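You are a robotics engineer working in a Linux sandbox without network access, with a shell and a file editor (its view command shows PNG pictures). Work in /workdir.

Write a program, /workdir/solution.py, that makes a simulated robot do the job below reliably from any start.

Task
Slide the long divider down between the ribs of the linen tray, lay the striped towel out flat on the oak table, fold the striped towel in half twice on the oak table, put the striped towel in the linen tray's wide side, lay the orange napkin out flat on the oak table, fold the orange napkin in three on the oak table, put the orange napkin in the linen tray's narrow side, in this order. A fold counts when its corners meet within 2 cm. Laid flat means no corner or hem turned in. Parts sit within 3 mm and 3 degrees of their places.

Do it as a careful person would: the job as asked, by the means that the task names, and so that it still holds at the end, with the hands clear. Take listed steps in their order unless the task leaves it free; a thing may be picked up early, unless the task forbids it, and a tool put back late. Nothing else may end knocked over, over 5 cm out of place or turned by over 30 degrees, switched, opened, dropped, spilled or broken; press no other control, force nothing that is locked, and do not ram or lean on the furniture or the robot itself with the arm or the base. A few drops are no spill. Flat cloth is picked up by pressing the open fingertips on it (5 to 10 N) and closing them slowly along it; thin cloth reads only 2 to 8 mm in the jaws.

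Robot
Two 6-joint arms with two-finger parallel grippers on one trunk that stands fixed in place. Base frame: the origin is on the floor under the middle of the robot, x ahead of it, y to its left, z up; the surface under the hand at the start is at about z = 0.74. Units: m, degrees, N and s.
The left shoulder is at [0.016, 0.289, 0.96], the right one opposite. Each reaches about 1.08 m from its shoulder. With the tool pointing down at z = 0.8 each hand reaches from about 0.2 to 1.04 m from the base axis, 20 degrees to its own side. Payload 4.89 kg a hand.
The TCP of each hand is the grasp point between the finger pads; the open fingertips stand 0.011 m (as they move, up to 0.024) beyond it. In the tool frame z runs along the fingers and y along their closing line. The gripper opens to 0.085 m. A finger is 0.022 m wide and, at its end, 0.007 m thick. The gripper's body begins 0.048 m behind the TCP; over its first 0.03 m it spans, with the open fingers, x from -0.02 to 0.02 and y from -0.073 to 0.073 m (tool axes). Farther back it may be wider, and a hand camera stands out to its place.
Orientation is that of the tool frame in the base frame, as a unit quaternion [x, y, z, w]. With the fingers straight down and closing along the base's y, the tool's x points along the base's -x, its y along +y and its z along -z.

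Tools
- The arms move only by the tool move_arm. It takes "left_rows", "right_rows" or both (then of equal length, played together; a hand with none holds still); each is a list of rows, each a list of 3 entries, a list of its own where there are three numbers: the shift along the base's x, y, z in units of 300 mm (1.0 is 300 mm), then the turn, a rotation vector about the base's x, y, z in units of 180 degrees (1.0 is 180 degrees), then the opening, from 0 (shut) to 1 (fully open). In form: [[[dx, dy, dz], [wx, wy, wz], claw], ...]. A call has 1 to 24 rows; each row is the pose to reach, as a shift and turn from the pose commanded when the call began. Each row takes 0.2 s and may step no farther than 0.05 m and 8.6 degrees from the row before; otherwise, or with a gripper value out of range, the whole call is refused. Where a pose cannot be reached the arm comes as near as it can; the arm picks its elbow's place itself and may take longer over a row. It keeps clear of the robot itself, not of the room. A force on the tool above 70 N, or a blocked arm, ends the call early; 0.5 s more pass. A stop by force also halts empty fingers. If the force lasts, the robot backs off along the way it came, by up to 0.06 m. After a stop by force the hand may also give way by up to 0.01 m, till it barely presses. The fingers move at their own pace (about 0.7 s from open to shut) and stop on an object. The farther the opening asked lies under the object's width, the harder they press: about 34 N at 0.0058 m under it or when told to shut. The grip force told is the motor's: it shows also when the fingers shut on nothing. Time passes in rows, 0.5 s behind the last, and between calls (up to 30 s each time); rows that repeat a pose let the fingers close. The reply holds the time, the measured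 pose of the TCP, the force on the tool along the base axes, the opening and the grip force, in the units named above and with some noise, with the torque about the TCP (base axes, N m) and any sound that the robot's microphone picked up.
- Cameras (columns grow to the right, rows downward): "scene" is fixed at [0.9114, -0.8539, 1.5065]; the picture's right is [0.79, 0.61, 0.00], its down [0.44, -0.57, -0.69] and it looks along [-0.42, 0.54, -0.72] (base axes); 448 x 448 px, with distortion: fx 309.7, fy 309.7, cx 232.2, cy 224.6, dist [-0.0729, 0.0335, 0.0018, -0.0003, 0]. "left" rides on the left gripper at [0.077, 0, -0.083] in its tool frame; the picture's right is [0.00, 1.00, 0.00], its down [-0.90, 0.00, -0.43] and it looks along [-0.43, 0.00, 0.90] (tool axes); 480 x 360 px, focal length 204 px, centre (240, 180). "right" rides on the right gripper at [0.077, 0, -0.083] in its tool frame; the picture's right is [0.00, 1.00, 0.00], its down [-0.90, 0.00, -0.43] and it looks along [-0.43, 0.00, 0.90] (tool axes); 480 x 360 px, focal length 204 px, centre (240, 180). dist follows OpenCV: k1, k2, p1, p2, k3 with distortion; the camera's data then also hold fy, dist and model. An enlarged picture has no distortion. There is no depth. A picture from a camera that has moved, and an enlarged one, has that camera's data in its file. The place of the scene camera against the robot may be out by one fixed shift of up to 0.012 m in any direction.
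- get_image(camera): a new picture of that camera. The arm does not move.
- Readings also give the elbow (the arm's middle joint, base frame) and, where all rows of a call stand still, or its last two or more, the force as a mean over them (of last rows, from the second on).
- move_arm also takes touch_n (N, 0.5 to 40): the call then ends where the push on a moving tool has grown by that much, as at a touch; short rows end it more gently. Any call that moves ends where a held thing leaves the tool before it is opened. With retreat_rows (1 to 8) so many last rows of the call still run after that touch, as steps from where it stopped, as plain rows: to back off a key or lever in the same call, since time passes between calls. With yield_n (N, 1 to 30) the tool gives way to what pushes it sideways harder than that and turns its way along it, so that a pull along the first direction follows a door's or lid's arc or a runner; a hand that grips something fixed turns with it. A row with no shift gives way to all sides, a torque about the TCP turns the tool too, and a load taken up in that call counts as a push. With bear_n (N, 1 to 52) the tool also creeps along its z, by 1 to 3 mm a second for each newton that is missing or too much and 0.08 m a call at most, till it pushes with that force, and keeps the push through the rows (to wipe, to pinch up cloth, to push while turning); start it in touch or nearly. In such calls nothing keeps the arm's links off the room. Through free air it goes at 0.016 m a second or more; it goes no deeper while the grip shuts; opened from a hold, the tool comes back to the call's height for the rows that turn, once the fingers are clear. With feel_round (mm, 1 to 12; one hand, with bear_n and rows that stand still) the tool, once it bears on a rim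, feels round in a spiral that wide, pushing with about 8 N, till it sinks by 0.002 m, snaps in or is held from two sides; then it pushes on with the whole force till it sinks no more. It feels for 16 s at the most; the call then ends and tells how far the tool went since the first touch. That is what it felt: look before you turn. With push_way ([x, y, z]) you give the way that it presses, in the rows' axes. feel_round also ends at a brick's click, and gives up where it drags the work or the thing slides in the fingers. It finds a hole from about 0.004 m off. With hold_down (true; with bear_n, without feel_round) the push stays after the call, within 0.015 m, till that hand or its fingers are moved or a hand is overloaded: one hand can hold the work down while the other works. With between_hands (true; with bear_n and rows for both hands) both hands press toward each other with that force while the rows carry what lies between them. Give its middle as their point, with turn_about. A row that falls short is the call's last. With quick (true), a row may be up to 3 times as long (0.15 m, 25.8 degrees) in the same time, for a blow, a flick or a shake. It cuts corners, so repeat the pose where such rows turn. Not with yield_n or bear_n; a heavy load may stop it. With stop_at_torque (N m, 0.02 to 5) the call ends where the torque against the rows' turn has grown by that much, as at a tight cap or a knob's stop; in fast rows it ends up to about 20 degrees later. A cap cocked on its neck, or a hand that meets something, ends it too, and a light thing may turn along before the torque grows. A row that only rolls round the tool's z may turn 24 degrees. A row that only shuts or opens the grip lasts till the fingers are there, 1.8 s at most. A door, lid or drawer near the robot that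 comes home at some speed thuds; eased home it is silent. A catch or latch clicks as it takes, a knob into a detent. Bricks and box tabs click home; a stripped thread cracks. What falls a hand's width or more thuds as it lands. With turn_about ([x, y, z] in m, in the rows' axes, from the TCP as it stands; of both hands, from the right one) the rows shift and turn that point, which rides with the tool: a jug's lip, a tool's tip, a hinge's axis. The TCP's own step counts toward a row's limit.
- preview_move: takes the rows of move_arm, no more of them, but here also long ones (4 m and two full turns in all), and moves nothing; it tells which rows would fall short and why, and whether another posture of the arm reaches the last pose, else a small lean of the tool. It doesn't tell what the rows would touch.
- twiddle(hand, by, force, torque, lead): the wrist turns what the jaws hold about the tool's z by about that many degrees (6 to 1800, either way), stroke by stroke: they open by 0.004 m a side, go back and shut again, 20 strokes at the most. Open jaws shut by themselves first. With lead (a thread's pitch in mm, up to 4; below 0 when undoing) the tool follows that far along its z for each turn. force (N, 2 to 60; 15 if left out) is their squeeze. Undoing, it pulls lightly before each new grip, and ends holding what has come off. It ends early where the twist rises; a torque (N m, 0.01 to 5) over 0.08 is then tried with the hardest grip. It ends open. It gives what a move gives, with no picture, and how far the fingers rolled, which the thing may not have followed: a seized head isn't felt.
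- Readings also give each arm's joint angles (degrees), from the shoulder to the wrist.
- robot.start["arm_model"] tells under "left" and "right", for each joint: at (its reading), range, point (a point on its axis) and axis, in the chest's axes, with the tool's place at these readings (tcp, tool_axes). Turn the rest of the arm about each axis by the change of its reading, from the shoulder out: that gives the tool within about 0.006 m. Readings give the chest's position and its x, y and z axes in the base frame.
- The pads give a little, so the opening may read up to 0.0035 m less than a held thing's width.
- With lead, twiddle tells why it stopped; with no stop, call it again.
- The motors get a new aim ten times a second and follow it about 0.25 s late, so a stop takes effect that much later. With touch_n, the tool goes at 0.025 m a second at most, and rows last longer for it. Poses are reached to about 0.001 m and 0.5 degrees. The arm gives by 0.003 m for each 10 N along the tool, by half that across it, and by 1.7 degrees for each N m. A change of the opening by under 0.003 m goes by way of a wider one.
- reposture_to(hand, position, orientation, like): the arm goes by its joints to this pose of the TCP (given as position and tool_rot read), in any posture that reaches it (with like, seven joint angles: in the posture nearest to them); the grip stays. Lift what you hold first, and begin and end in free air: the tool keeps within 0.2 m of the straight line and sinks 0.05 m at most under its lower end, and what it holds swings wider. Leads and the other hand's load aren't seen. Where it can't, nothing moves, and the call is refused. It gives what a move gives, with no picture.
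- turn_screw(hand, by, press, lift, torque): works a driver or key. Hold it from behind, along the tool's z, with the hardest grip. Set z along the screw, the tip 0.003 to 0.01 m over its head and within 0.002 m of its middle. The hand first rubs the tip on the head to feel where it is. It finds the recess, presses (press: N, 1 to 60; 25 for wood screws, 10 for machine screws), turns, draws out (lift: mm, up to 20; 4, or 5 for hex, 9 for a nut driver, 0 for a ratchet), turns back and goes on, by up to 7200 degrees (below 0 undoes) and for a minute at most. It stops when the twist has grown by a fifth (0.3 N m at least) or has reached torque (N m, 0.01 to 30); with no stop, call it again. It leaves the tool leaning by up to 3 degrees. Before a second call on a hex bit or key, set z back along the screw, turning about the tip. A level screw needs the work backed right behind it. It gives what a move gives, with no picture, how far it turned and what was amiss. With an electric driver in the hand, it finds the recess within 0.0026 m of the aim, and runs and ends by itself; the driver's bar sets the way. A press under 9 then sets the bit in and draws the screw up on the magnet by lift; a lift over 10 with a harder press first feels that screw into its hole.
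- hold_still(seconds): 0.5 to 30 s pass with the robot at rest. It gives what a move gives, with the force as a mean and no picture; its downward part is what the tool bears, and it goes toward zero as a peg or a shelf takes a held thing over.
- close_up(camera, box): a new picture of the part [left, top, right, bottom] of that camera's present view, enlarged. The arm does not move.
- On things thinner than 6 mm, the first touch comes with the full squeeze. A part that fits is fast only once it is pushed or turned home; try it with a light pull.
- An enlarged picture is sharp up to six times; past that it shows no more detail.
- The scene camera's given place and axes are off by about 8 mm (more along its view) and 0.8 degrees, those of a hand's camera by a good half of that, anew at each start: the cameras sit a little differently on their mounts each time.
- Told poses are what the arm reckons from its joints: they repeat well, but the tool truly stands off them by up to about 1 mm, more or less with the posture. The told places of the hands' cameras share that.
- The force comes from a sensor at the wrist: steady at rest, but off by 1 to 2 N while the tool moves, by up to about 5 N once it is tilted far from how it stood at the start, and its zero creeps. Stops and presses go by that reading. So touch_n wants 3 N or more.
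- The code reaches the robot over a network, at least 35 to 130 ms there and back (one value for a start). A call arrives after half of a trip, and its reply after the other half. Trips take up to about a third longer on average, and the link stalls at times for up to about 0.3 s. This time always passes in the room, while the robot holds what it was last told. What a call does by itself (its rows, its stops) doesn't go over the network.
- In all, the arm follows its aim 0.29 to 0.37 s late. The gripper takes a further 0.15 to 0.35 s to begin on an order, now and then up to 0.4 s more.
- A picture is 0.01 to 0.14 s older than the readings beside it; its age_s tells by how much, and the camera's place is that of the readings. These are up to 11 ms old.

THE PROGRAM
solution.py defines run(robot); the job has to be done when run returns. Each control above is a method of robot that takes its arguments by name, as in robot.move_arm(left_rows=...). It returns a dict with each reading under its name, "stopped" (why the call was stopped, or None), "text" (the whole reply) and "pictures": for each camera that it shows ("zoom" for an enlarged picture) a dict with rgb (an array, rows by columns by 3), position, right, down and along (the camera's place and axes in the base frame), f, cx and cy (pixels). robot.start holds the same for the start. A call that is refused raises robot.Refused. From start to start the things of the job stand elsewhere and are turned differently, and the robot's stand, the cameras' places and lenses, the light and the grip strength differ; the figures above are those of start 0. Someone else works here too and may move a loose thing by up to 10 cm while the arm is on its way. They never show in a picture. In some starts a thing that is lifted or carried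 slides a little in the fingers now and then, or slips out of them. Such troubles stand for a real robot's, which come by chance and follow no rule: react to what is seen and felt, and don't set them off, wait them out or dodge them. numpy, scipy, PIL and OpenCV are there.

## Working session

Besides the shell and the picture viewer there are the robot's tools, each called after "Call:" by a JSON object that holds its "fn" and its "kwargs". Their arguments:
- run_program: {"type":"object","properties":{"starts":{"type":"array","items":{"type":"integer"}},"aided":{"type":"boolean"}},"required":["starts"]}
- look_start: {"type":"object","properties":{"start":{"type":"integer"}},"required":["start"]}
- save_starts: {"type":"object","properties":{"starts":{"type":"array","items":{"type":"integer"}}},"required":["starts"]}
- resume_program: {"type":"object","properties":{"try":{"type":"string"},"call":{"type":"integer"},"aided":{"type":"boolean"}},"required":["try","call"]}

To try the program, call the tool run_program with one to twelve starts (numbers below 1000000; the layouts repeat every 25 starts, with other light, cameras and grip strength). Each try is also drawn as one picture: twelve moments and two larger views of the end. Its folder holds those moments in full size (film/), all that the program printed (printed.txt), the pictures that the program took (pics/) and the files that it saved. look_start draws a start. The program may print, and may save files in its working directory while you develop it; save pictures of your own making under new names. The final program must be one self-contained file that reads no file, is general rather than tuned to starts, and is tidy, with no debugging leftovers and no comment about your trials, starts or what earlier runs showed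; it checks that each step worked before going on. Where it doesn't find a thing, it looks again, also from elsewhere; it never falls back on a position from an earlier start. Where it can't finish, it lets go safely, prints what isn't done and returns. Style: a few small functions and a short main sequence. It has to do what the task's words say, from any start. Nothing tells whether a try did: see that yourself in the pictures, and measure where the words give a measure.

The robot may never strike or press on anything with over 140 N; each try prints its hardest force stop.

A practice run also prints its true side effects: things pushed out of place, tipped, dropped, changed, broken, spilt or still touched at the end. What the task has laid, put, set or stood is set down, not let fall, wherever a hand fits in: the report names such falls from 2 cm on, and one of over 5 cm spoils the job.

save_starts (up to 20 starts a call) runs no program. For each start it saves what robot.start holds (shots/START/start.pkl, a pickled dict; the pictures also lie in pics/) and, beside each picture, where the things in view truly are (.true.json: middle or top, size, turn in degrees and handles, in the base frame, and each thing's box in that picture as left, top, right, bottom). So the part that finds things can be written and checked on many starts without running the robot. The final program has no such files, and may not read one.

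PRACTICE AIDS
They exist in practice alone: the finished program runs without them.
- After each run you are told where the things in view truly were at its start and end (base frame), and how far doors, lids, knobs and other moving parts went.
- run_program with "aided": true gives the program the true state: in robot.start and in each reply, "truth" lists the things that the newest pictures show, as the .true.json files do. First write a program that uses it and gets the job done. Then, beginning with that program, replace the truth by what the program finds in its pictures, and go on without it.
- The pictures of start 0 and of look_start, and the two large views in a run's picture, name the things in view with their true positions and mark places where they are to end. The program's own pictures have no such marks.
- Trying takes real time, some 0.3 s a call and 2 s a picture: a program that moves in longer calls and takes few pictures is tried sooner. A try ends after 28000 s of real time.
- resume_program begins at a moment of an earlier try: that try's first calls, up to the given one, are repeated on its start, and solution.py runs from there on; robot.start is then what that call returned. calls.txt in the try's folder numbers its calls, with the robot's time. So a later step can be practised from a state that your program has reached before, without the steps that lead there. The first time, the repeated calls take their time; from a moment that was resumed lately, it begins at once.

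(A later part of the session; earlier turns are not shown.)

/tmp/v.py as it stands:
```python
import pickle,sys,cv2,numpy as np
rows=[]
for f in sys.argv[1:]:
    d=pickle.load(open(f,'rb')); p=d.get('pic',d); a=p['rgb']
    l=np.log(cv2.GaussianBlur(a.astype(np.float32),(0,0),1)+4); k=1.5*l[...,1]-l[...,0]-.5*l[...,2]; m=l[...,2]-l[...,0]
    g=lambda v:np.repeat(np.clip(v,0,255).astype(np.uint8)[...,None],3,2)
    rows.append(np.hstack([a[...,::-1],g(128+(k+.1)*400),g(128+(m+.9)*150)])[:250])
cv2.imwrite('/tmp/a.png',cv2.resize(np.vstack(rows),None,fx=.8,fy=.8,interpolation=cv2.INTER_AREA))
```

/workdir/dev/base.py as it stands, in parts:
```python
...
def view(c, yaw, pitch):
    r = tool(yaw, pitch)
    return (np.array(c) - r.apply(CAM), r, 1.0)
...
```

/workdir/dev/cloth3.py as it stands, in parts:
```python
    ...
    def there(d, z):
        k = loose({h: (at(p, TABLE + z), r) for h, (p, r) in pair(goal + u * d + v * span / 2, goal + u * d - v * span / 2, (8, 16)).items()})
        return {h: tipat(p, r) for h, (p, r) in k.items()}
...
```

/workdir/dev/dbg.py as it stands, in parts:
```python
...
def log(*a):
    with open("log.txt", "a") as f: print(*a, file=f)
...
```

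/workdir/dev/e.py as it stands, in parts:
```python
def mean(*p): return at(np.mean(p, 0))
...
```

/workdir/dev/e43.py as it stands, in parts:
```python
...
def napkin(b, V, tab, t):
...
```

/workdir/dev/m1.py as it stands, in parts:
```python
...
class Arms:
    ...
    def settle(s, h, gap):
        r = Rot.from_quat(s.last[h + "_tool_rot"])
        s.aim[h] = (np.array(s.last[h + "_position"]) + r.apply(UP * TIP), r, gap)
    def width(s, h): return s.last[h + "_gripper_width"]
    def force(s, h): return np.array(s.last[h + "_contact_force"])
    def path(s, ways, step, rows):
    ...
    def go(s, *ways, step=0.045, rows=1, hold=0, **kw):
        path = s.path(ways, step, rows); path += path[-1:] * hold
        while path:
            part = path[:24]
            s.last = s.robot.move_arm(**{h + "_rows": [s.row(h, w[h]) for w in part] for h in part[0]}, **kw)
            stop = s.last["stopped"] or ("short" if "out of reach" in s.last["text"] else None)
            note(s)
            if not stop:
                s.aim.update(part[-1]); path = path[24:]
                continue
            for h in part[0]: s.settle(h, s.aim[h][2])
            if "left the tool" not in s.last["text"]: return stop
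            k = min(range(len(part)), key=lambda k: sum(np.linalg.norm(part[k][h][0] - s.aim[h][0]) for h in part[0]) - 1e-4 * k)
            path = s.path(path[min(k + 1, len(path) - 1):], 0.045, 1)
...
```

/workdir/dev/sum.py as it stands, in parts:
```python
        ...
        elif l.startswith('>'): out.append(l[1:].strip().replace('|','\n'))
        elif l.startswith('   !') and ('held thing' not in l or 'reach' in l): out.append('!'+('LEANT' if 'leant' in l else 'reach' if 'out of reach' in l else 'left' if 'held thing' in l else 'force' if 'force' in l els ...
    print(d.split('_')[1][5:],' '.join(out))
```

View /tmp/a.png

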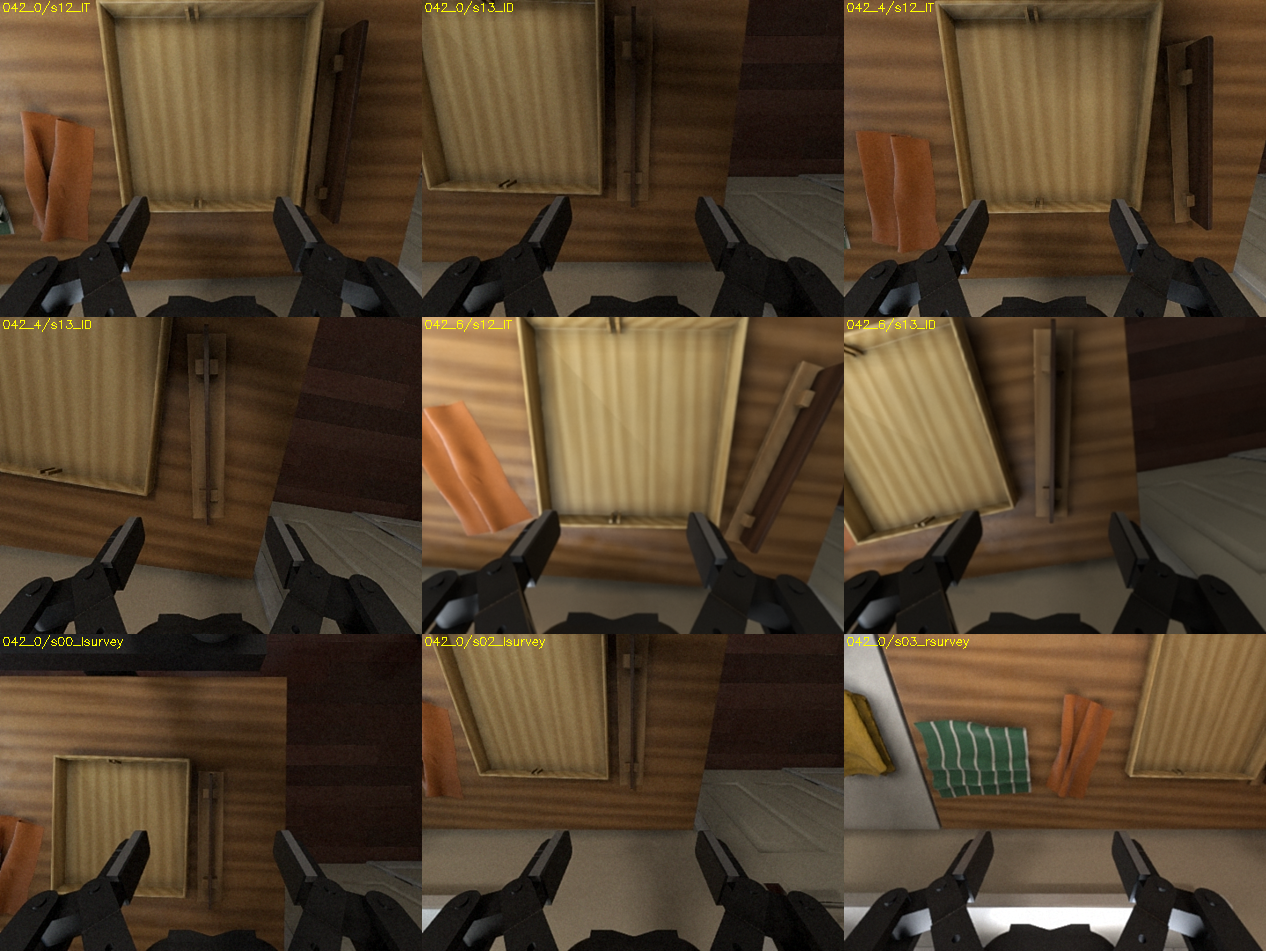

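```bash
cd /workdir && rm /tmp/a.png; python3 -c "
import pickle; d=pickle.load(open('runs/007_start0/08_leftzdiv.pkl','rb')); print(list(d))"; sed -i "s/p=d.get('pic',d);/p=d.get('pic') or [v for v in list(d.values())+list(d.get('pictures',{}).values()) if isinstance(v,dict) and 'rgb' in v][0];/" /tmp/v.py; python3 /tmp/v.py runs/007_start0/{08,19}*.pkl runs/042_start0/s12*.pkl runs/007_start{22,4}/21*.pkl
```

```text
['stopped', 'text', '3.00 times; it has an f, cx and cy of its own', 'truth', 'pictures']
```

View /tmp/a.png

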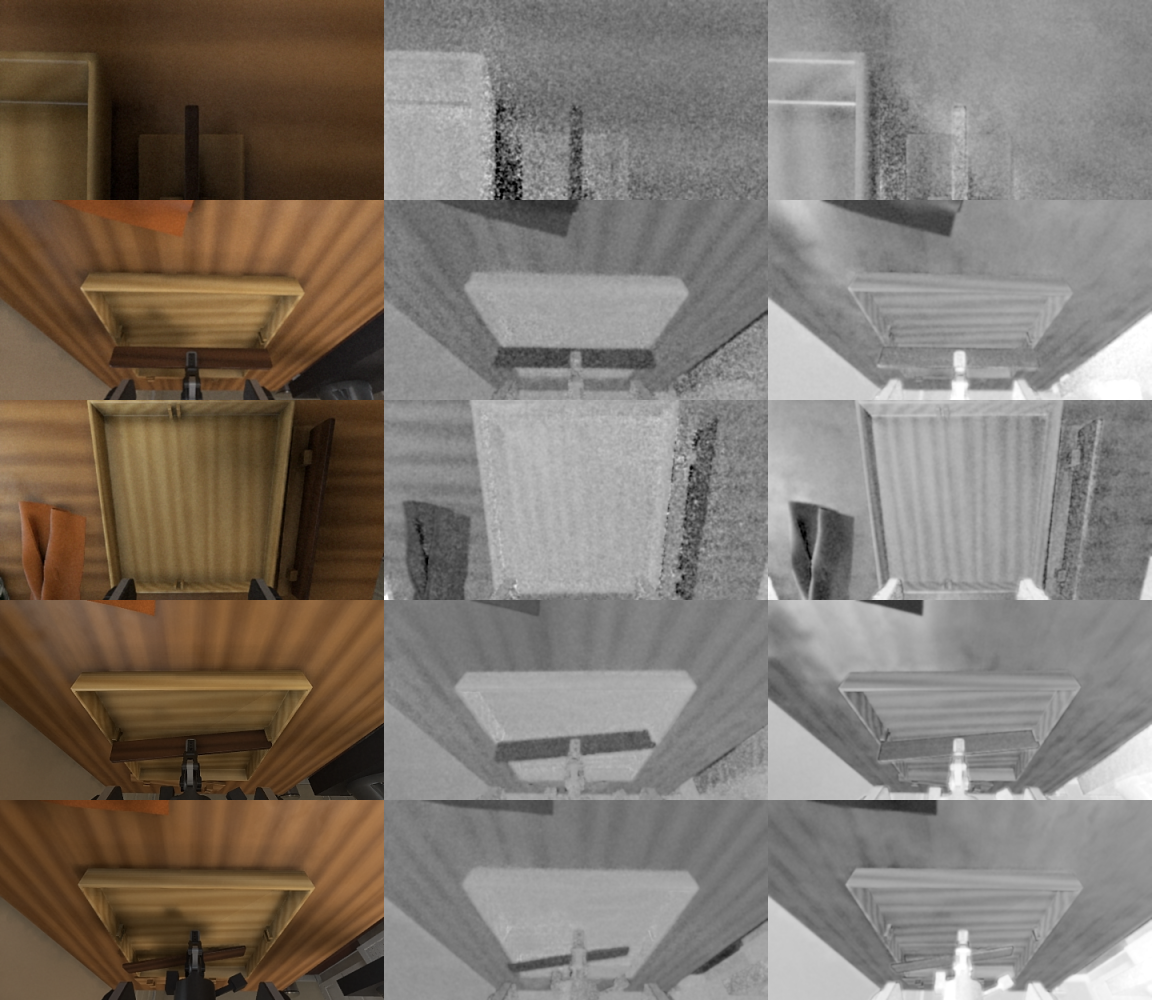

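```bash
cd /workdir && cat > /tmp/c.py <<'E'
import pickle,glob,cv2,numpy as np
np.set_printoptions(precision=3,suppress=True,linewidth=200)
def samp(p,P):
    q=(P-p['position'])@np.array([p['right'],p['down'],p['along']]).T; s=q[...,:2]/q[...,2:]
    px=(s*p['f']+[p['cx']-.5,p['cy']-.5]).astype(np.float32)
    c=cv2.remap(p['rgb'].astype(np.float32),px,None,cv2.INTER_LINEAR,borderValue=(np.nan,)*3); c[s[...,1]>.08]=np.nan; return c
def ab(c): l=np.log(c+4); return np.stack([1.5*l[...,1]-l[...,0]-.5*l[...,2], l[...,2]-l[...,0]],-1)
R=[]
for run in sorted(glob.glob('runs/04[234]_*')):
    ref=None; tab=None
    for f in sorted(glob.glob(run+'/s*_rp.pkl')+glob.glob(run+'/s*_rnp.pkl')):
        d=pickle.load(open(f,'rb')); T={x['name']:x for x in d['truth']}
        tab=T.get('oak table',{}).get('top',tab)
        if tab is None or 'orange napkin' not in T or T['orange napkin']['lies_open']<.97: continue
        x,y=np.meshgrid(np.arange(tab[0]-.38,tab[0]+.3,.002),np.arange(tab[1]-.58,tab[1]-.05,.002),indexing='ij'); P=np.stack([x,y,x*0+.741],-1)
        c=ab(cv2.GaussianBlur(samp(d['pic'],P),(0,0),1.5))
        def M(n,e):
            m=np.zeros(x.shape,np.uint8)
            if n in T: cv2.fillPoly(m,[np.round((np.array(T[n]['corners'])[:,:2]-P[0,0,:2])/.002).astype(np.int32)[:,::-1]],1)
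            return (cv2.erode if e<0 else cv2.dilate)(m,np.ones((abs(e),)*2))>0
        ok=np.isfinite(c[...,0]); n=c[M('orange napkin',-15)&ok]; om=~M('orange napkin',15)&~M('striped towel',31)&ok; o=c[om]
        if ref is None: ref=np.median(c[om&(x<tab[0]-.26)],0)
        R.append((f,n-ref,o-ref,ref))
print(len(R))
for w in (-.1,0,.05,.1,.15,.2,.3,.5):
    a=np.array([(np.percentile(n@[1,w],99),np.percentile(o@[1,w],1),np.median(n@[1,w]),np.median(o@[1,w])) for f,n,o,r in R])
    print(w,'nap99',np.percentile(a[:,0],[0,50,100]),'oak1',np.percentile(a[:,1],[0,50,100]),'gap',np.percentile(a[:,1]-a[:,0],[0,10,50]),'med',np.percentile(a[:,2],[0,50,100]),np.percentile(a[:,3],[0,100]))
print(np.percentile([r[3] for r in R],[0,50,100],axis=0))
E
python3 /tmp/c.py
```

```text
45
-0.1 nap99 [-0.065 -0.042 -0.025] oak1 [-0.115 -0.078 -0.025] gap [-0.072 -0.06  -0.032] med [-0.076 -0.057 -0.039] [-0.04   0.021]
0 nap99 [-0.11  -0.089 -0.076] oak1 [-0.095 -0.064 -0.028] gap [-0.002  0.006  0.026] med [-0.124 -0.104 -0.092] [-0.044  0.004]
0.05 nap99 [-0.132 -0.11  -0.097] oak1 [-0.094 -0.058 -0.024] gap [0.023 0.033 0.052] med [-0.148 -0.131 -0.113] [-0.047 -0.   ]
0.1 nap99 [-0.154 -0.133 -0.117] oak1 [-0.095 -0.053 -0.023] gap [0.047 0.056 0.076] med [-0.174 -0.157 -0.135] [-0.049  0.004]
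0.15 nap99 [-0.176 -0.156 -0.137] oak1 [-0.099 -0.058 -0.023] gap [0.064 0.073 0.098] med [-0.199 -0.182 -0.156] [-0.049  0.011]
0.2 nap99 [-0.201 -0.178 -0.157] oak1 [-0.107 -0.061 -0.024] gap [0.078 0.091 0.113] med [-0.225 -0.205 -0.177] [-0.048  0.016]
0.3 nap99 [-0.253 -0.22  -0.198] oak1 [-0.13  -0.077 -0.028] gap [0.086 0.115 0.144] med [-0.28  -0.253 -0.219] [-0.05   0.028]
0.5 nap99 [-0.355 -0.304 -0.267] oak1 [-0.179 -0.112 -0.038] gap [0.089 0.159 0.203] med [-0.393 -0.342 -0.303] [-0.086  0.062]
[[-0.158 -0.926]
 [-0.115 -0.784]
 [-0.075 -0.569]]
```

```bash
mkdir -p /workdir/dev/p && cd /workdir && cat > dev/p/1_base.py <<'E'
"""Fit the divider into the linen tray, then flatten, fold and stow the towel and the napkin."""
from dataclasses import dataclass, replace
from itertools import product

import cv2
import numpy as np
from scipy.ndimage import gaussian_filter1d
from scipy.optimize import least_squares
from scipy.spatial.transform import Rotation as Rot

X, Y, UP = np.eye(3)
HANDS = ("left", "right")
SHOULDER = {"left": np.array([0.06, 0.42, 0.96]), "right": np.array([0.06, -0.42, 0.96])}
TABLE = 0.74                            # height of the table top
TIP = 0.024                             # from the TCP to the shut fingertips
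WRIST = 0.266                           # from the wrist to the shut fingertips
CAMERA = np.array([0.077, 0, -0.107])   # from the shut fingertips to the camera, in tool axes
OPEN = 0.085

TABLE_SIZE = np.array([0.78, 1.2])
TRAY_SIZE = np.array([0.36, 0.35, 0.045])
DIVIDER_SIZE = np.array([0.344, 0.008, 0.05])
TRAY_FLOOR = 0.005
SLOT, WIDE_SIDE, NARROW_SIDE = -0.03, 0.071, -0.101   # across the tray, from its middle

# Weights on the logarithm of red, green and blue. HUE does not change with the light's colour.
HUE, GREY, BRIGHT = np.array([[-1, 1.5, -0.5], [-1, 0, 1], [0.5, 0.5, 0]])
PALE_WOOD = HUE + 0.04 * BRIGHT
DARK_WOOD = -HUE + 0.1 * GREY - 0.15 * BRIGHT


class Failed(Exception):
    """A step cannot be finished."""


class Again(Exception):
    """A thing was moved, missed or lost: the step has to begin again with a new look."""


# ---------------------------------------------------------------- geometry

def length(v):
    return np.linalg.norm(v, axis=-1)


def unit(v):
    return v / length(v)[..., None]


def level(v):
    return unit(v * (X + Y))


def heading(v):
    return np.degrees(np.arctan2(v[1], v[0]))


def turn(axis, angle):
    return Rot.from_rotvec(axis * np.radians(angle))


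def way(angle):
    return turn(UP, angle).apply(X)


def at(p, height=0.0):
    """The point at this height above the table."""
    return np.array([p[0], p[1], TABLE + height])


def middle(*points):
    return at(np.mean(points, 0))


def tool(yaw=0.0, pitch=0.0):
    """Fingers down, closing across the direction yaw; pitch leans the wrist back from it."""
    return turn(UP, yaw) * turn(Y, 180 - pitch)


def grid(low, high, step, height=0.0):
    x, y = np.mgrid[low[0]:high[0]:step, low[1]:high[1]:step]
    return np.dstack([x, y, np.full(x.shape, TABLE + height)])


@dataclass
class Box:
    """A rigid thing; its shade is higher inside its outline than outside."""
    centre: np.ndarray
    rot: Rot
    size: np.ndarray
    shade: np.ndarray

    def point(self, local):
        return self.centre + self.rot.apply(local)

    def moved(self, change):
        return replace(self, centre=self.point(change[:3]), rot=self.rot * Rot.from_rotvec(change[3:]))

    def outline(self, eye):
        """The middle and direction, in the box's axes, of each edge that bounds it as seen from eye."""
        eye, half = self.rot.inv().apply(eye - self.centre), self.size / 2
        for (along, u, v), a, b in product(((X, Y, UP), (Y, UP, X), (UP, X, Y)), (-1, 1), (-1, 1)):
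            if (a * eye @ u > half @ u) != (b * eye @ v > half @ v):
                yield (a * u + b * v) * (half - BEVEL), along


# ---------------------------------------------------------------- moving

class Arms:
    """Moves the hands through goals of the form {hand: (fingertip place, orientation, opening)}."""

    def __init__(self, robot):
        self.robot, self.last, self.aim = robot, robot.start, {}
        for hand in HANDS:
            self.aim[hand] = (*self.pose(hand), OPEN)

    def pose(self, hand):
        rot = Rot.from_quat(self.last[hand + "_tool_rot"])
        return self.last[hand + "_position"] + rot.apply(UP * TIP), rot

    def width(self, hand):
        return self.last[hand + "_gripper_width"]

    def push(self, hand):
        return self.last[hand + "_contact_force"][2]

    def path(self, goals, step, rows):
        """Cut the way into rows; what a goal leaves out stays as it is."""
        now, path = {h: self.aim[h] for h in goals[0]}, []
        for goal in goals:
            goal = {h: [old if new is None else new for new, old in zip((*goal[h], None, None), now[h])]
                    for h in now}
            spin = {h: (goal[h][1] * now[h][1].inv()).as_rotvec() for h in now}
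            count = max(max(length(goal[h][0] - now[h][0]) / step, length(spin[h]) / 0.14, rows) for h in now)
            for t in np.linspace(0, 1, int(np.ceil(count)) + 1)[1:]:
                path.append({h: (p + t * (goal[h][0] - p), Rot.from_rotvec(t * spin[h]) * rot,
                                 gap + t * (goal[h][2] - gap)) for h, (p, rot, gap) in now.items()})
            now = path[-1]
        return path

    def row(self, hand, pose):
        (p0, rot0, _), (p, rot, gap) = self.aim[hand], pose
        shift = p - p0 - (rot.apply(UP) - rot0.apply(UP)) * TIP
        spin = (rot * rot0.inv()).as_rotvec()
        return [(shift / 0.3).tolist(), (spin / np.pi).tolist(), float(np.clip(gap / OPEN, 0, 1))]

    def go(self, *goals, step=0.045, rows=1, hold=0, **options):
        """Pass through the goals; returns why the move fell short, or None."""
        path = self.path(goals, step, rows)
        path += path[-1:] * hold
        while path:
            part, hands = path[:24], list(path[0])
            self.last = self.robot.move_arm(
                **{h + "_rows": [self.row(h, poses[h]) for poses in part] for h in hands}, **options)
            stop = self.last["stopped"] or ("out of reach" if "out of reach" in self.last["text"] else None)
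            if not stop:
                self.aim.update(part[-1])
                path = path[24:]
                continue
            self.aim.update({h: (*self.pose(h), self.aim[h][2]) for h in hands})
            if "left the tool" not in self.last["text"] or any(part[-1][h][2] < 1e-6 for h in hands):
                return stop
            # Open fingers that come off a cloth are reported as a loss; go on from the row reached.
            off = [sum(length(poses[h][0] - self.aim[h][0]) for h in hands) for poses in part]
            reached = np.argmin(off - 1e-4 * np.arange(len(off)))
            path = self.path(path[min(reached + 1, len(path) - 1):], 0.045, 1)
        return None

    def shift(self, hands, by, gap=None, **options):
        return self.go({h: (self.aim[h][0] + by, None, gap) for h in hands}, **options)

    def exactly(self, hand, p, rot):
        """Go to a pose, then take up what the readings show to be missing."""
        self.go({hand: (p, rot)}, step=0.01, hold=2)
        for _ in range(2):
            (aim_p, aim_rot, _), (now_p, now_rot) = self.aim[hand], self.pose(hand)
            self.go({hand: (aim_p + p - now_p, rot * now_rot.inv() * aim_rot)}, hold=1)


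def reach(hand, p, rot):
    """The goal for this pose, leaned as little as the arm needs to get there."""
    axis = np.cross(UP, level(p - SHOULDER[hand]))
    for angle in sorted(range(-40, 41, 2), key=abs):
        leaned = turn(axis, angle) * rot
        wrist = p - leaned.apply(UP * WRIST) - SHOULDER[hand]
        radius = length(wrist[:2])
        if radius > 0.335 and np.hypot(np.sqrt(radius ** 2 - 0.134 ** 2) - 0.1, wrist[2]) < 0.79:
            return {hand: (p, leaned)}
    return {hand: (p, rot)}


E
sed -i 's/^TRAY_FLOOR = 0.005/TRAY_FLOOR = 0.005\nBEVEL = 0.001                           # radius of the wooden edges/' dev/p/1_base.py
cat > dev/p/2_see.py <<'E'
# ---------------------------------------------------------------- seeing

class Camera:
    """A hand camera, with the error of its mount (shift, turn) and the colour that oak has in it."""

    def __init__(self, arms, hand):
        self.arms, self.hand, self.mount, self.oak = arms, hand, np.zeros(6), np.zeros(3)

    def aim(self, target, offset, yaw):
        """The goal that puts the camera at this offset from the target, seen clear of the fingers."""
        rot = tool(yaw, np.degrees(np.arctan2(-way(yaw) @ offset, offset[2])) - 8)
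        p, rot = reach(self.hand, target + offset - rot.apply(CAMERA), rot)[self.hand]
        return {self.hand: (p, rot, OPEN)}

    def look(self, target=None, offset=None, yaw=90):
        if target is not None:
            self.arms.go(self.aim(target, offset, yaw), hold=3)
        return View(self, self.arms.robot.get_image(camera=self.hand)["pictures"][self.hand])

    def close_ups(self, view, points):
        """Enlarged pictures round those of the points that the present view shows."""
        half, views = np.array([48, 36]), []
        for pixel in view.pixels(points)[np.isfinite(view.colours(points)[:, 0])]:
            centre = np.clip(pixel.astype(int), half, view.rgb.shape[1::-1] - half)
            reply = self.arms.robot.close_up(camera=self.hand, box=np.r_[centre - half, centre + half].tolist())
            views.append(View(self, reply["pictures"]["zoom"]))
        return views


class View:
    def __init__(self, camera, picture):
        self.camera, self.rgb = camera, picture["rgb"].astype(np.float32)
        self.place = np.array(picture["position"])
        self.axes = np.array([picture[name] for name in ("right", "down", "along")])
        self.focal, self.centre = picture["f"], np.array([picture["cx"], picture["cy"]]) - 0.5

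    def frame(self):
        """The camera's corrected place and axes."""
        mount = self.camera.mount
        return self.place + mount[:3] @ self.axes, Rot.from_rotvec(mount[3:]).as_matrix() @ self.axes

    def pixels(self, points):
        eye, axes = self.frame()
        seen = (points - eye) @ axes.T
        return self.centre + self.focal * seen[..., :2] / np.maximum(seen[..., 2:], 0.01)

    def colours(self, points):
        """Log colour, relative to oak, at each point; NaN outside the picture and behind the fingers."""
        pixels = self.pixels(points).reshape(len(points), -1, 2).astype(np.float32)
        rgb = cv2.remap(self.rgb, pixels, None, cv2.INTER_LINEAR, borderValue=(np.nan,) * 3)
        u, v = np.moveaxis((pixels - self.centre) / self.focal, -1, 0)
        rgb[v > np.where(abs(u) < 0.25, 0.6, 0.1)] = np.nan
        return np.log(rgb + 8).reshape(points.shape) - self.camera.oak


def average(values, axis=0):
    """The mean of the values that are known."""
    count = np.isfinite(values).sum(axis)
    return np.nansum(values, axis) / np.where(count, count, np.nan)


def mosaic(views, points):
    return average([view.colours(points) for view in views])


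def best_rectangle(points, maps, size, yaws):
    """The place and yaw where a rectangle stands out most from its border in every one of the maps."""
    step = points[1, 0, 0] - points[0, 0, 0]
    cells = np.dstack(np.mgrid[-60:61, -60:61]) * step
    found = []
    for yaw in yaws:
        beyond = (abs(cells @ turn(UP, yaw).as_matrix()[:2, :2]) - np.divide(size, 2)).max(-1)
        inside, border = beyond < 0, abs(beyond - 0.02) < 0.015
        kernel = inside / inside.sum() - border / border.sum()
        match = np.min([cv2.filter2D(np.nan_to_num(m), -1, kernel) for m in maps], 0)
        found.append((match.max(), points.reshape(-1, 3)[match.argmax()], yaw))
    return max(found, key=lambda candidate: candidate[0])[1:]


def edge_marks(view, box, span):
    """Steps of shade within span of the box's outline: (spot, edge direction, ray), and the spots tried."""
    (eye, axes), marks, tried = view.frame(), [], 0
    step = length(box.centre - eye) / view.focal / 3
    blur = max(3.5, span / step / 8)
    margin = int(2 * blur)
    across = np.arange(-int(span / step) - margin - 2, int(span / step) + margin + 3) * step
    for centre, along in box.outline(eye):
        half = box.size @ along / 2 - 0.011
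        spots = centre + np.outer(np.linspace(-half, half, int(half / 0.007) + 1), along)
        points, edge = box.point(spots), box.rot.apply(along)
        out = unit(np.cross(edge, points[0] - eye))
        out *= np.sign(out @ (points[0] - box.centre))
        patch = across[:, None, None] * out + np.linspace(-0.007, 0.007, 21)[:, None] * edge
        shades = view.colours(points[:, None, None] + patch).mean(2) @ box.shade
        for spot, point, shade in zip(spots, points, shades):
            if np.isfinite(shade).all():
                tried += 1
                fall = -gaussian_filter1d(shade, blur, order=1, mode="nearest")[margin:-margin] * blur * 2.5
                if fall.max() > 0.05 and 0 < fall.argmax() < len(fall) - 1:
                    marks.append((spot, along, axes @ (point + across[margin + fall.argmax()] * out - eye)))
    return np.reshape(marks, (-1, 3, 3)), tried


def misses(view, box, marks):
    """How far each mark's ray passes outside its edge."""
    (eye, axes), rot = view.frame(), box.rot.as_matrix()
    spots, normals = marks[:, 0] @ rot.T, unit(np.cross(marks[:, 1] @ rot.T, marks[:, 2] @ axes))
    return ((eye - box.centre - spots) * normals).sum(1) * np.sign((spots * normals).sum(1)) - BEVEL


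def fit(box, views, free, spans, cameras=()):
    """Fit the free shifts and turns of a box, and the mounts of the cameras given, to its outline.

    Returns the box and the share of the outline that bears it out."""
    free = np.eye(6)[list(free)]
    for span in spans:
        marks, tried = zip(*(edge_marks(view, box, span) for view in views))
        noise = [span / 12 + 0.4 * length(box.centre - view.place) / view.focal for view in views]

        def errors(values):
            for camera, mount in zip(cameras, values[len(free):].reshape(-1, 6)):
                camera.mount = mount.copy()
            moved = box.moved(values[:len(free)] @ free)
            return np.concatenate([misses(v, moved, m) / n for v, m, n in zip(views, marks, noise)])

        start = np.concatenate([np.zeros(len(free)), *(camera.mount for camera in cameras)])
        doubt = np.where(np.arange(len(start)) < len(free), 0.2, 0.01)
        values = least_squares(lambda v: np.r_[errors(v), v / doubt], start, loss="cauchy", x_scale=0.01).x
        share = np.sum(abs(errors(values)) < 2) / max(sum(tried), 12)
        box = box.moved(values[:len(free)] @ free)
    return box, share


E
cat > dev/p/3_scene.py <<'E'
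# ---------------------------------------------------------------- table and tray

ON_TABLE, IN_ITS_PLANE, ANY_WAY = (0, 1, 5), (0, 2, 4), range(6)


class Bench:
    """The robot's arms and cameras, and what they have found of the table and the tray."""

    def __init__(self, robot):
        self.arms = Arms(robot)
        self.left, self.right = (Camera(self.arms, hand) for hand in HANDS)
        self.near = self.end = self.tray = None   # x of the table's near edge, y of its left end

    def table(self, step, height=0.0, beyond=0.0):
        low = np.array([self.near, self.end - TABLE_SIZE[1]])
        return grid(low + 0.002, low + TABLE_SIZE + [0, beyond], step, height)

    def watch(self):
        """Take a view of the whole tray from its side with the right camera."""
        return self.right.look(self.tray.centre, [-0.03, -0.31, 0.33])


def find_table(bench, views):
    """Find the near and left edges, where the warm wood gives way to the floor."""
    points = grid([0.1, 0.1], [0.75, 1.0], 0.002)
    rgb = np.exp(mosaic(views, points) + bench.left.oak)
    warmth, edges = cv2.blur(np.maximum(rgb[..., 0] - rgb[..., 2], 0), (3, 3)), []
    for axis, inward in ((0, 1), (1, -1)):
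        inner, outer = (np.roll(warmth, sign * inward * 3, axis) for sign in (-1, 1))
        rise = np.nansum(inner - outer, 1 - axis)
        best = 10 + np.argmax(np.nansum((inner - outer) / (outer + 15), 1 - axis)[10:-10])
        around = slice(best - 7, best + 8)
        weights = np.maximum(rise[around] - rise[best] / 4, 1e-6)
        edges.append(np.average(points.take(0, 1 - axis)[around, axis], weights=weights))
    bench.near, bench.end = edges


def learn_oak(bench, views):
    colours = mosaic(views, bench.table(0.01)[2:15]).reshape(-1, 3)
    views[0].camera.oak += np.nan_to_num(average(colours))


def spot_tray(bench, views):
    points = bench.table(0.005, TRAY_SIZE[2])
    colours = mosaic(views, points)
    pale = np.clip(colours @ HUE, 0, 0.15) * (colours @ GREY < 0.45)
    centre, yaw = best_rectangle(points, [pale], TRAY_SIZE[:2], range(-39, 40, 3))
    tray = Box(at(centre, TRAY_SIZE[2] / 2), turn(UP, yaw), TRAY_SIZE, PALE_WOOD)
    return fit(tray, views, ON_TABLE, (0.025, 0.012))[0]


def rim_views(view, tray):
    corners = np.array(list(product((-0.42, 0.42), (-0.42, 0.42), [0.5]))) * TRAY_SIZE
    return view.camera.close_ups(view, tray.point(corners))


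def survey(bench):
    """Find the table and the tray, and calibrate both cameras on the tray's rim."""
    left, right = bench.left, bench.right
    bench.arms.go({"right": (at([0.5, -0.45], 0.35), tool(45))})
    wide = [left.look(at([0.55, y]), [0, 0, 0.52], -90) for y in (0.15, 0.42, 0.7)]
    find_table(bench, wide)
    learn_oak(bench, wide)
    tray, whole, close = spot_tray(bench, wide), [], []
    for offset, yaw in (([-0.15, 0.05, 0.46], -90), ([0, 0.05, 0.42], -90), ([-0.07, -0.05, 0.44], 90)):
        whole.append(left.look(tray.centre, offset, yaw))
        close += rim_views(whole[-1], tray)
    tray, _ = fit(tray, whole, ON_TABLE, (0.02, 0.006), [left])
    bench.tray, left_share = fit(tray, close, ON_TABLE, (0.003, 0.0012), [left])
    find_table(bench, wide)
    bench.arms.shift(["left"], Y * 0.2)
    side = bench.watch()
    learn_oak(bench, [side])
    fit(bench.tray, [side], (), (0.02, 0.006), [right])
    _, right_share = fit(bench.tray, rim_views(side, bench.tray), (), (0.003, 0.0012), [right])
    if min(left_share, right_share) < 0.55:
        raise Again("the tray is not seen clearly")


E
cat > /tmp/t.py <<'E'
import pickle,glob,time
exec(''.join(open(f).read() for f in sorted(glob.glob('dev/p/[123]*.py'))))
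np.set_printoptions(precision=1,suppress=True,linewidth=200)
for s in (0,1,2,3,4,5,6,11):
    D={int(f.split('/s')[-1][:2]):pickle.load(open(f,'rb')) for f in glob.glob(f'runs/042_start{s}/s[01]*.pkl')}; T={x['name']:x for k in (0,2,12) for x in D[k]['truth']}
    b=Bench.__new__(Bench); b.left=Camera(None,'left'); V=lambda k:View(b.left,D[k]['pic'])
    t0=time.time(); wide=[V(0),V(2)]; find_table(b,wide); tab=T['oak table']['top']; e0=np.array([b.near-tab[0]+.39,b.end-tab[1]-.6])*1e3
    learn_oak(b,wide); tr=spot_tray(b,wide); c=T['linen tray']; E=lambda t:np.r_[(t.centre-c['centre'])[:2]*1e3,heading(t.rot.apply(X))-c['yaw']-90]
    t2,sh=fit(tr,wide+[V(12),V(13),V(10),V(11)],ON_TABLE,(0.02,0.006,0.003),[b.left]); find_table(b,wide)
    pts=b.table(0.005,0.035); ce,yaw=best_rectangle(pts,[v.colours(pts)@DARK_WOOD for v in (V(12),V(2))],(0.344,0.025),range(-90,90,3))
    d=T['long divider']; out=[]
    for roll in (0,60,120):
        q,s2=fit(Box(ce,turn(UP,yaw)*turn(X,roll),DIVIDER_SIZE,DARK_WOOD),[V(12),V(2),V(13)],ANY_WAY,(0.025,0.012,0.005)); out.append((s2,np.r_[(q.centre-d['centre'])*1e3,q.rot.as_euler('xyz',degrees=True)-[0,0,d['yaw']]]))
    print(s,e0,np.array([b.near-tab[0]+.39,b.end-tab[1]-.6])*1e3,E(tr),E(t2),round(sh,2),b.left.mount*1e3,'|',(ce-d['centre'])[:2]*1e3,yaw-d['yaw'],[int(o[0]*100) for o in out],max(out,key=lambda o:o[0])[1],round(time.time()-t0,1))
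E
python3 /tmp/t.py
```

```text
0 [-0.9  8.1] [-12.6   9.3] [4.9 1.8 0.5] [-2.8  0.8  0.5] 0.88 [-0.3 -2.9 -4.3 -8.8  0.2  1. ] | [-26.6 -16.7] 12.0 [20, 23, 24] [ 10.8 -15.3   9.  144.2  15.7  12.3] 1.4
1 [-5.2  1.5] [-8.  13.7] [ 4.2 -6.3  0.5] [-0.   5.8  0.2] 0.96 [ 8.7 -1.6  2.  -3.4 -6.1 -4.6] | [-82.  -78.3] -11.0 [51, 42, 54] [-101.5  -80.9   24.   153.    -0.1  -10.8] 1.3
2 [-4.   2.8] [-18.8  49. ] [-0.5  0.2 -0.6] [-8.7 41.  -0.3] 0.96 [ 42.8  -2.5  -7.3 -12.6   0.6   9.2] | [-45.8  40. ] -2.0 [90, 57, 81] [-6.5 42.6 -3.5  2.1  1.4  0.4] 1.3
3 [-11.6   5.9] [-9.1  7.7] [-4.5 -0.   0.1] [-1.  -0.3  0. ] 0.96 [-0.9  5.3 -0.5 -3.9 -2.3 -0.3] | [8.9 2.7] -2.0 [86, 55, 87] [  1.3  -0.4  -0.7 178.8   0.2   0.1] 1.2
4 [ 2.  -3.6] [-1.9  3.4] [10.6 -6.8  0.6] [ 6.7 -4.   0.2] 0.94 [ 0.4  1.9 -3.6 -6.9 -5.1 -9.2] | [-54.9 -86.6] -10.0 [41, 36, 38] [-32.4 -84.   14.6 -15.1  -0.4 -11.3] 1.4
5 [-11.1   8.7] [-9.9  7.3] [-1.9 -0.3  0.2] [-1.3 -0.6 -0.1] 0.98 [ 1.3  4.1  3.4 -6.5  4.1 -5.9] | [21.1  4.3] -1.0 [91, 56, 90] [-0.1 -0.3 -1.9  0.2  0.6  0.2] 1.3
6 [-6.4  6.3] [-13.   32.1] [ 1.6 -2.3 -0.8] [-4.1 24.6 -0.7] 0.92 [30.8 -2.2 -0.6 -6.7  6.3  3.2] | [-59.   38.1] -4.0 [68, 36, 71] [  21.    22.1   -4.6 -178.6    0.1   -0.6] 1.3
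11 [-9.9  7.8] [-17.6 -64. ] [-2.7  2.1 -0.2] [ -8.4 -71.   -0.4] 0.93 [-71.    0.1  -0.8 -10.5   4.6  -5.8] | [-11.6 -73. ] -2.0 [90, 53, 88] [ -3.6 -70.8  -3.6   1.8   1.2  -0.5] 1.3
```

```bash
cd /workdir && cat > dev/p/4_divider.py <<'E'
def refind_tray(bench):
    """Measure the tray anew, since it may have been moved."""
    view = bench.watch()
    tray, share = fit(bench.tray, [view], ON_TABLE, (0.006,))
    if share < 0.75:
        tray = spot_tray(bench, [view])
    bench.tray, share = fit(tray, rim_views(view, tray), ON_TABLE, (0.004, 0.0012))
    return share > 0.5


# ---------------------------------------------------------------- divider

def find_divider(bench):
    """Look at the tray and the stand from both sides; the divider may stand or lie anywhere there."""
    for back, over in ((0.06, 0.18), (0.16, 0.3), (0.1, 0.0)):
        target = at(bench.tray.centre + Y * over)
        views = [bench.left.look(target, [-back, y, 0.45], yaw) for y, yaw in ((-0.2, 90), (0.27, -90))]
        points = bench.table(0.005, 0.03)
        dark = [np.clip(view.colours(points) @ DARK_WOOD, 0, 0.4) for view in views]
        centre, yaw = best_rectangle(points, dark, (DIVIDER_SIZE[0], 0.025), range(-90, 90, 3))
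        guesses = [Box(centre, turn(UP, yaw) * turn(X, roll), DIVIDER_SIZE, DARK_WOOD) for roll in (0, -60, 60)]
        divider, share = max((fit(guess, views, ANY_WAY, (0.03, 0.015, 0.008, 0.004)) for guess in guesses),
                             key=lambda result: result[1])
        if share > 0.55:
            return divider
    raise Again("the divider is not found")


def take(arms, divider, spot, rot, width):
    """Grip the divider with the fingertips at spot and the tool at rot, both in its axes."""
    p, rot = divider.point(spot), divider.rot * rot
    back = rot.apply(-UP)
    arms.go({"left": (p + back * 0.07 + UP * 0.08, rot, width + 0.022)}, {"left": (p + back * 0.055,)})
    stop = arms.go({"left": (p,)}, touch_n=6)
    if not stop:
        arms.shift(["left"], 0, 0.0, rows=3, hold=3)
    if stop or abs(arms.width("left") - width) > 0.005:
        arms.shift(["left"], 0, width + 0.022, hold=2)
        arms.shift(["left"], back * 0.08)
        raise Again("the divider is not gripped")


def carry(arms, divider, *places, exact=False, **options):
    """Bring the held divider through these places (centre, orientation); returns where it then is."""
    p, rot = arms.pose("left")
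    spot, hold = divider.rot.inv().apply(p - divider.centre), divider.rot.inv() * rot
    poses = [(centre + turned.apply(spot), turned * hold) for centre, turned in places]
    arms.go(*({"left": pose} for pose in poses), step=0.025, **options)
    if exact:
        arms.exactly("left", *poses[-1])
    if arms.width("left") < 0.003:
        raise Again("the divider slipped out of the fingers")
    p, rot = arms.pose("left")
    return replace(divider, centre=p - (rot * hold.inv()).apply(spot), rot=rot * hold.inv())


def pick_up_divider(bench):
    """Lift the divider upright. One that lies flat is first laid over the table's edge to get under it."""
    arms, divider = bench.arms, find_divider(bench)
    quarter = max(range(4), key=lambda k: (divider.rot * turn(X, 90 * k)).apply(UP)[2])
    divider = divider.moved(np.r_[0, 0, 0, np.pi * (quarter // 2), 0, 0])
    spot = -UP * 0.009
    if quarter % 2:
        take(arms, divider, Y * 0.004, turn(X, 90) * tool(), DIVIDER_SIZE[2])
        ledge, lying = [bench.near + 0.29, bench.end - 0.016], turn(UP, -15) * turn(X, -90)
        over = lying * turn(X, 180)
        divider = carry(arms, divider, (at(divider.centre, 0.09), divider.rot),
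                        (at(ledge, 0.08), lying), (at(ledge, 0.03), lying))
        divider = carry(arms, divider, (at(ledge, 0.003), lying), touch_n=4)
        arms.shift(["left"], 0, 0.07, rows=3, hold=2)
        arms.shift(["left"], UP * 0.12)
        spot = np.array([-0.06, 0, 0.008])
    take(arms, divider, spot, tool(), DIVIDER_SIZE[1])
    upright = turn(UP, heading(divider.rot.apply(X)))
    return carry(arms, divider, (at(divider.centre, 0.085), divider.rot), (at(divider.centre, 0.09), upright))


def measure_divider(bench, divider):
    """Where the divider truly is in the plane of the slot; it can shift and tilt in the fingers."""
    view = bench.right.look()
    divider, _ = fit(divider, [view], IN_ITS_PLANE, (0.025, 0.025, 0.008))
    ends = bench.right.close_ups(view, divider.point(np.outer([-0.13, 0.13], X)))
    return fit(divider, ends, IN_ITS_PLANE, (0.003, 0.0012))


def insert_divider(bench):
    arms, divider = bench.arms, pick_up_divider(bench)
    refind_tray(bench) or refind_tray(bench)
    tray, jams = bench.tray, {-1: 0, 1: 0}
    seat = at(tray.point(Y * SLOT), TRAY_FLOOR + DIVIDER_SIZE[2] / 2)
    divider = carry(arms, divider, (seat + UP * 0.06, tray.rot))
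    for _ in range(10):
        near, far = (0.001 * (0, 0, 1, -1, 2, -2)[jams[end] % 6] for end in (-1, 1))
        goal = Box(seat, tray.rot, DIVIDER_SIZE, DARK_WOOD).moved(
            np.r_[0, (near + far) / 2, 0, 0, 0, (far - near) / DIVIDER_SIZE[0]])
        divider, _ = measure_divider(bench, divider)
        divider = carry(arms, divider, (goal.centre + UP * 0.044, goal.rot), exact=True)
        arms.shift(["left"], -UP * 0.018, touch_n=6)
        divider, _ = measure_divider(bench, replace(divider, centre=divider.centre - UP * 0.018))
        rise = divider.rot.apply(X)[2] * DIVIDER_SIZE[0] / 2
        if divider.centre[2] + abs(rise) < seat[2] + 0.031:
            arms.shift(["left"], UP * (seat[2] - divider.centre[2] - 0.002), touch_n=10)
            break
        jams[1 if rise > 0 else -1] += 1
        divider = carry(arms, divider, (divider.centre + UP * 0.03, divider.rot))
    arms.shift(["left"], 0, 0.03, rows=3, hold=2)
    arms.shift(["left"], UP * 0.15)
    divider, share = measure_divider(bench, goal)
    if share < 0.4 or length(divider.centre - seat) > 0.004:
        raise Again("the divider is not seated")


E
sed -i '/over = lying \* turn/d' dev/p/4_divider.py
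cat > dev/hook.py <<'E'

# ================= debug hook
import pickle, traceback
np.set_printoptions(precision=1, suppress=True, linewidth=250)
KNOWN, REC, CLOCK = {}, [], [0]
def log(*a):
    with open("log.txt", "a") as f: print("%4.0f" % CLOCK[0], *a, file=f)
def mm(v, d=0): return str(np.round(np.asarray(v, float) * 1000, d).astype(float if d else int).tolist()).replace(" ", "")
class Spy:
    def __init__(s, robot): s.robot, s.start, s.Refused, s.n = robot, robot.start, robot.Refused, 0; s.keep("start", {}, robot.start)
    def keep(s, name, kw, rep):
        KNOWN.update({x["name"]: x for x in (rep.get("truth") or [])}); CLOCK[0] = rep.get("time", CLOCK[0])
        if name in ("get_image", "close_up"):
            for p in rep["pictures"].values():
                pickle.dump(dict(pic=p, truth=rep.get("truth"), cam=kw["camera"], t=CLOCK[0], call=s.n, who=[f.name for f in traceback.extract_stack()][-9:-2], cal=STATE()), open("p%03d.pkl" % len(REC), "wb")); REC.append(1)
        elif name == "move_arm":
            extra = [l for l in rep["text"].split("\n") if not l.startswith(("left_", "right_", "chest", "time", "left joints", "right joints", "hardest")) and "stops so far" not in l]
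            if extra and not ("held thing" in rep["text"] and min(r[-1][2] for k, r in kw.items() if k.endswith("rows")) > 0): log("  !", " | ".join(extra).replace("; the commanded pose is now the measured one", "")[:150])
    def __getattr__(s, name):
        def call(**kw): s.n += 1; rep = getattr(s.robot, name)(**kw); s.keep(name, kw, rep); return rep
        return call
B = []
def STATE(): return B and dict(near=B[0].near, end=B[0].end, tray=B[0].tray and (B[0].tray.centre, B[0].tray.rot.as_quat()), left=(B[0].left.mount, B[0].left.oak.copy()), right=(B[0].right.mount, B[0].right.oak.copy()))
_init = Bench.__init__
def _i(s, r): _init(s, r); B.append(s)
Bench.__init__ = _i
def wrap(name, after):
    f = globals()[name]
    def g(*a, **k):
        try: r = f(*a, **k)
        except (Again, Failed) as e: log("RAISE", name, repr(e)); raise
        try: after(r, *a, **k)
        except Exception as e: log("hookerr", name, repr(e))
        return r
    globals()[name] = g
def rel(box):
    if box.size is TRAY_SIZE or not B[0].tray: return mm(box.centre[:2], 1) + " %.2f" % heading(box.rot.apply(X))
    t = B[0].tray; return mm(t.rot.inv().apply(box.centre - at(t.point(Y * SLOT), 0.03)), 1) + mm((t.rot.inv() * box.rot).as_euler("xyz", degrees=True) / 1000, 2)
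wrap("fit", lambda r, box, views, free, spans, cameras=(): log("fit", "T" if box.size is TRAY_SIZE else "D", len(REC), len(views), mm(spans[-1]), rel(r[0]), "%.2f" % r[1], *(mm(c.mount, 1) for c in cameras)))
wrap("carry", lambda r, *a, **k: log("carry", rel(r), mm(B[0].arms.width("left"), 1)))
wrap("survey", lambda r, b: log("table", mm([b.near, b.end], 1), KNOWN.get("oak table", {}).get("top"), KNOWN.get("linen tray", {}).get("centre")))
E
cat > dev/x.py <<'E'
def run(robot):
    b = Bench(Spy(robot)); survey(b)
    for k in range(4):
        try: insert_divider(b); log("SEATED"); break
        except Again as e: log("AGAIN", e); b.arms.shift(["left"], UP * 0.1, OPEN)
E
cat > dev/b.sh <<'E'
#!/bin/bash
cd /workdir; cat dev/p/*.py dev/hook.py dev/x.py > solution.py; python3 -c "import solution"
E
bash dev/b.sh
```

```text
(no output)
```

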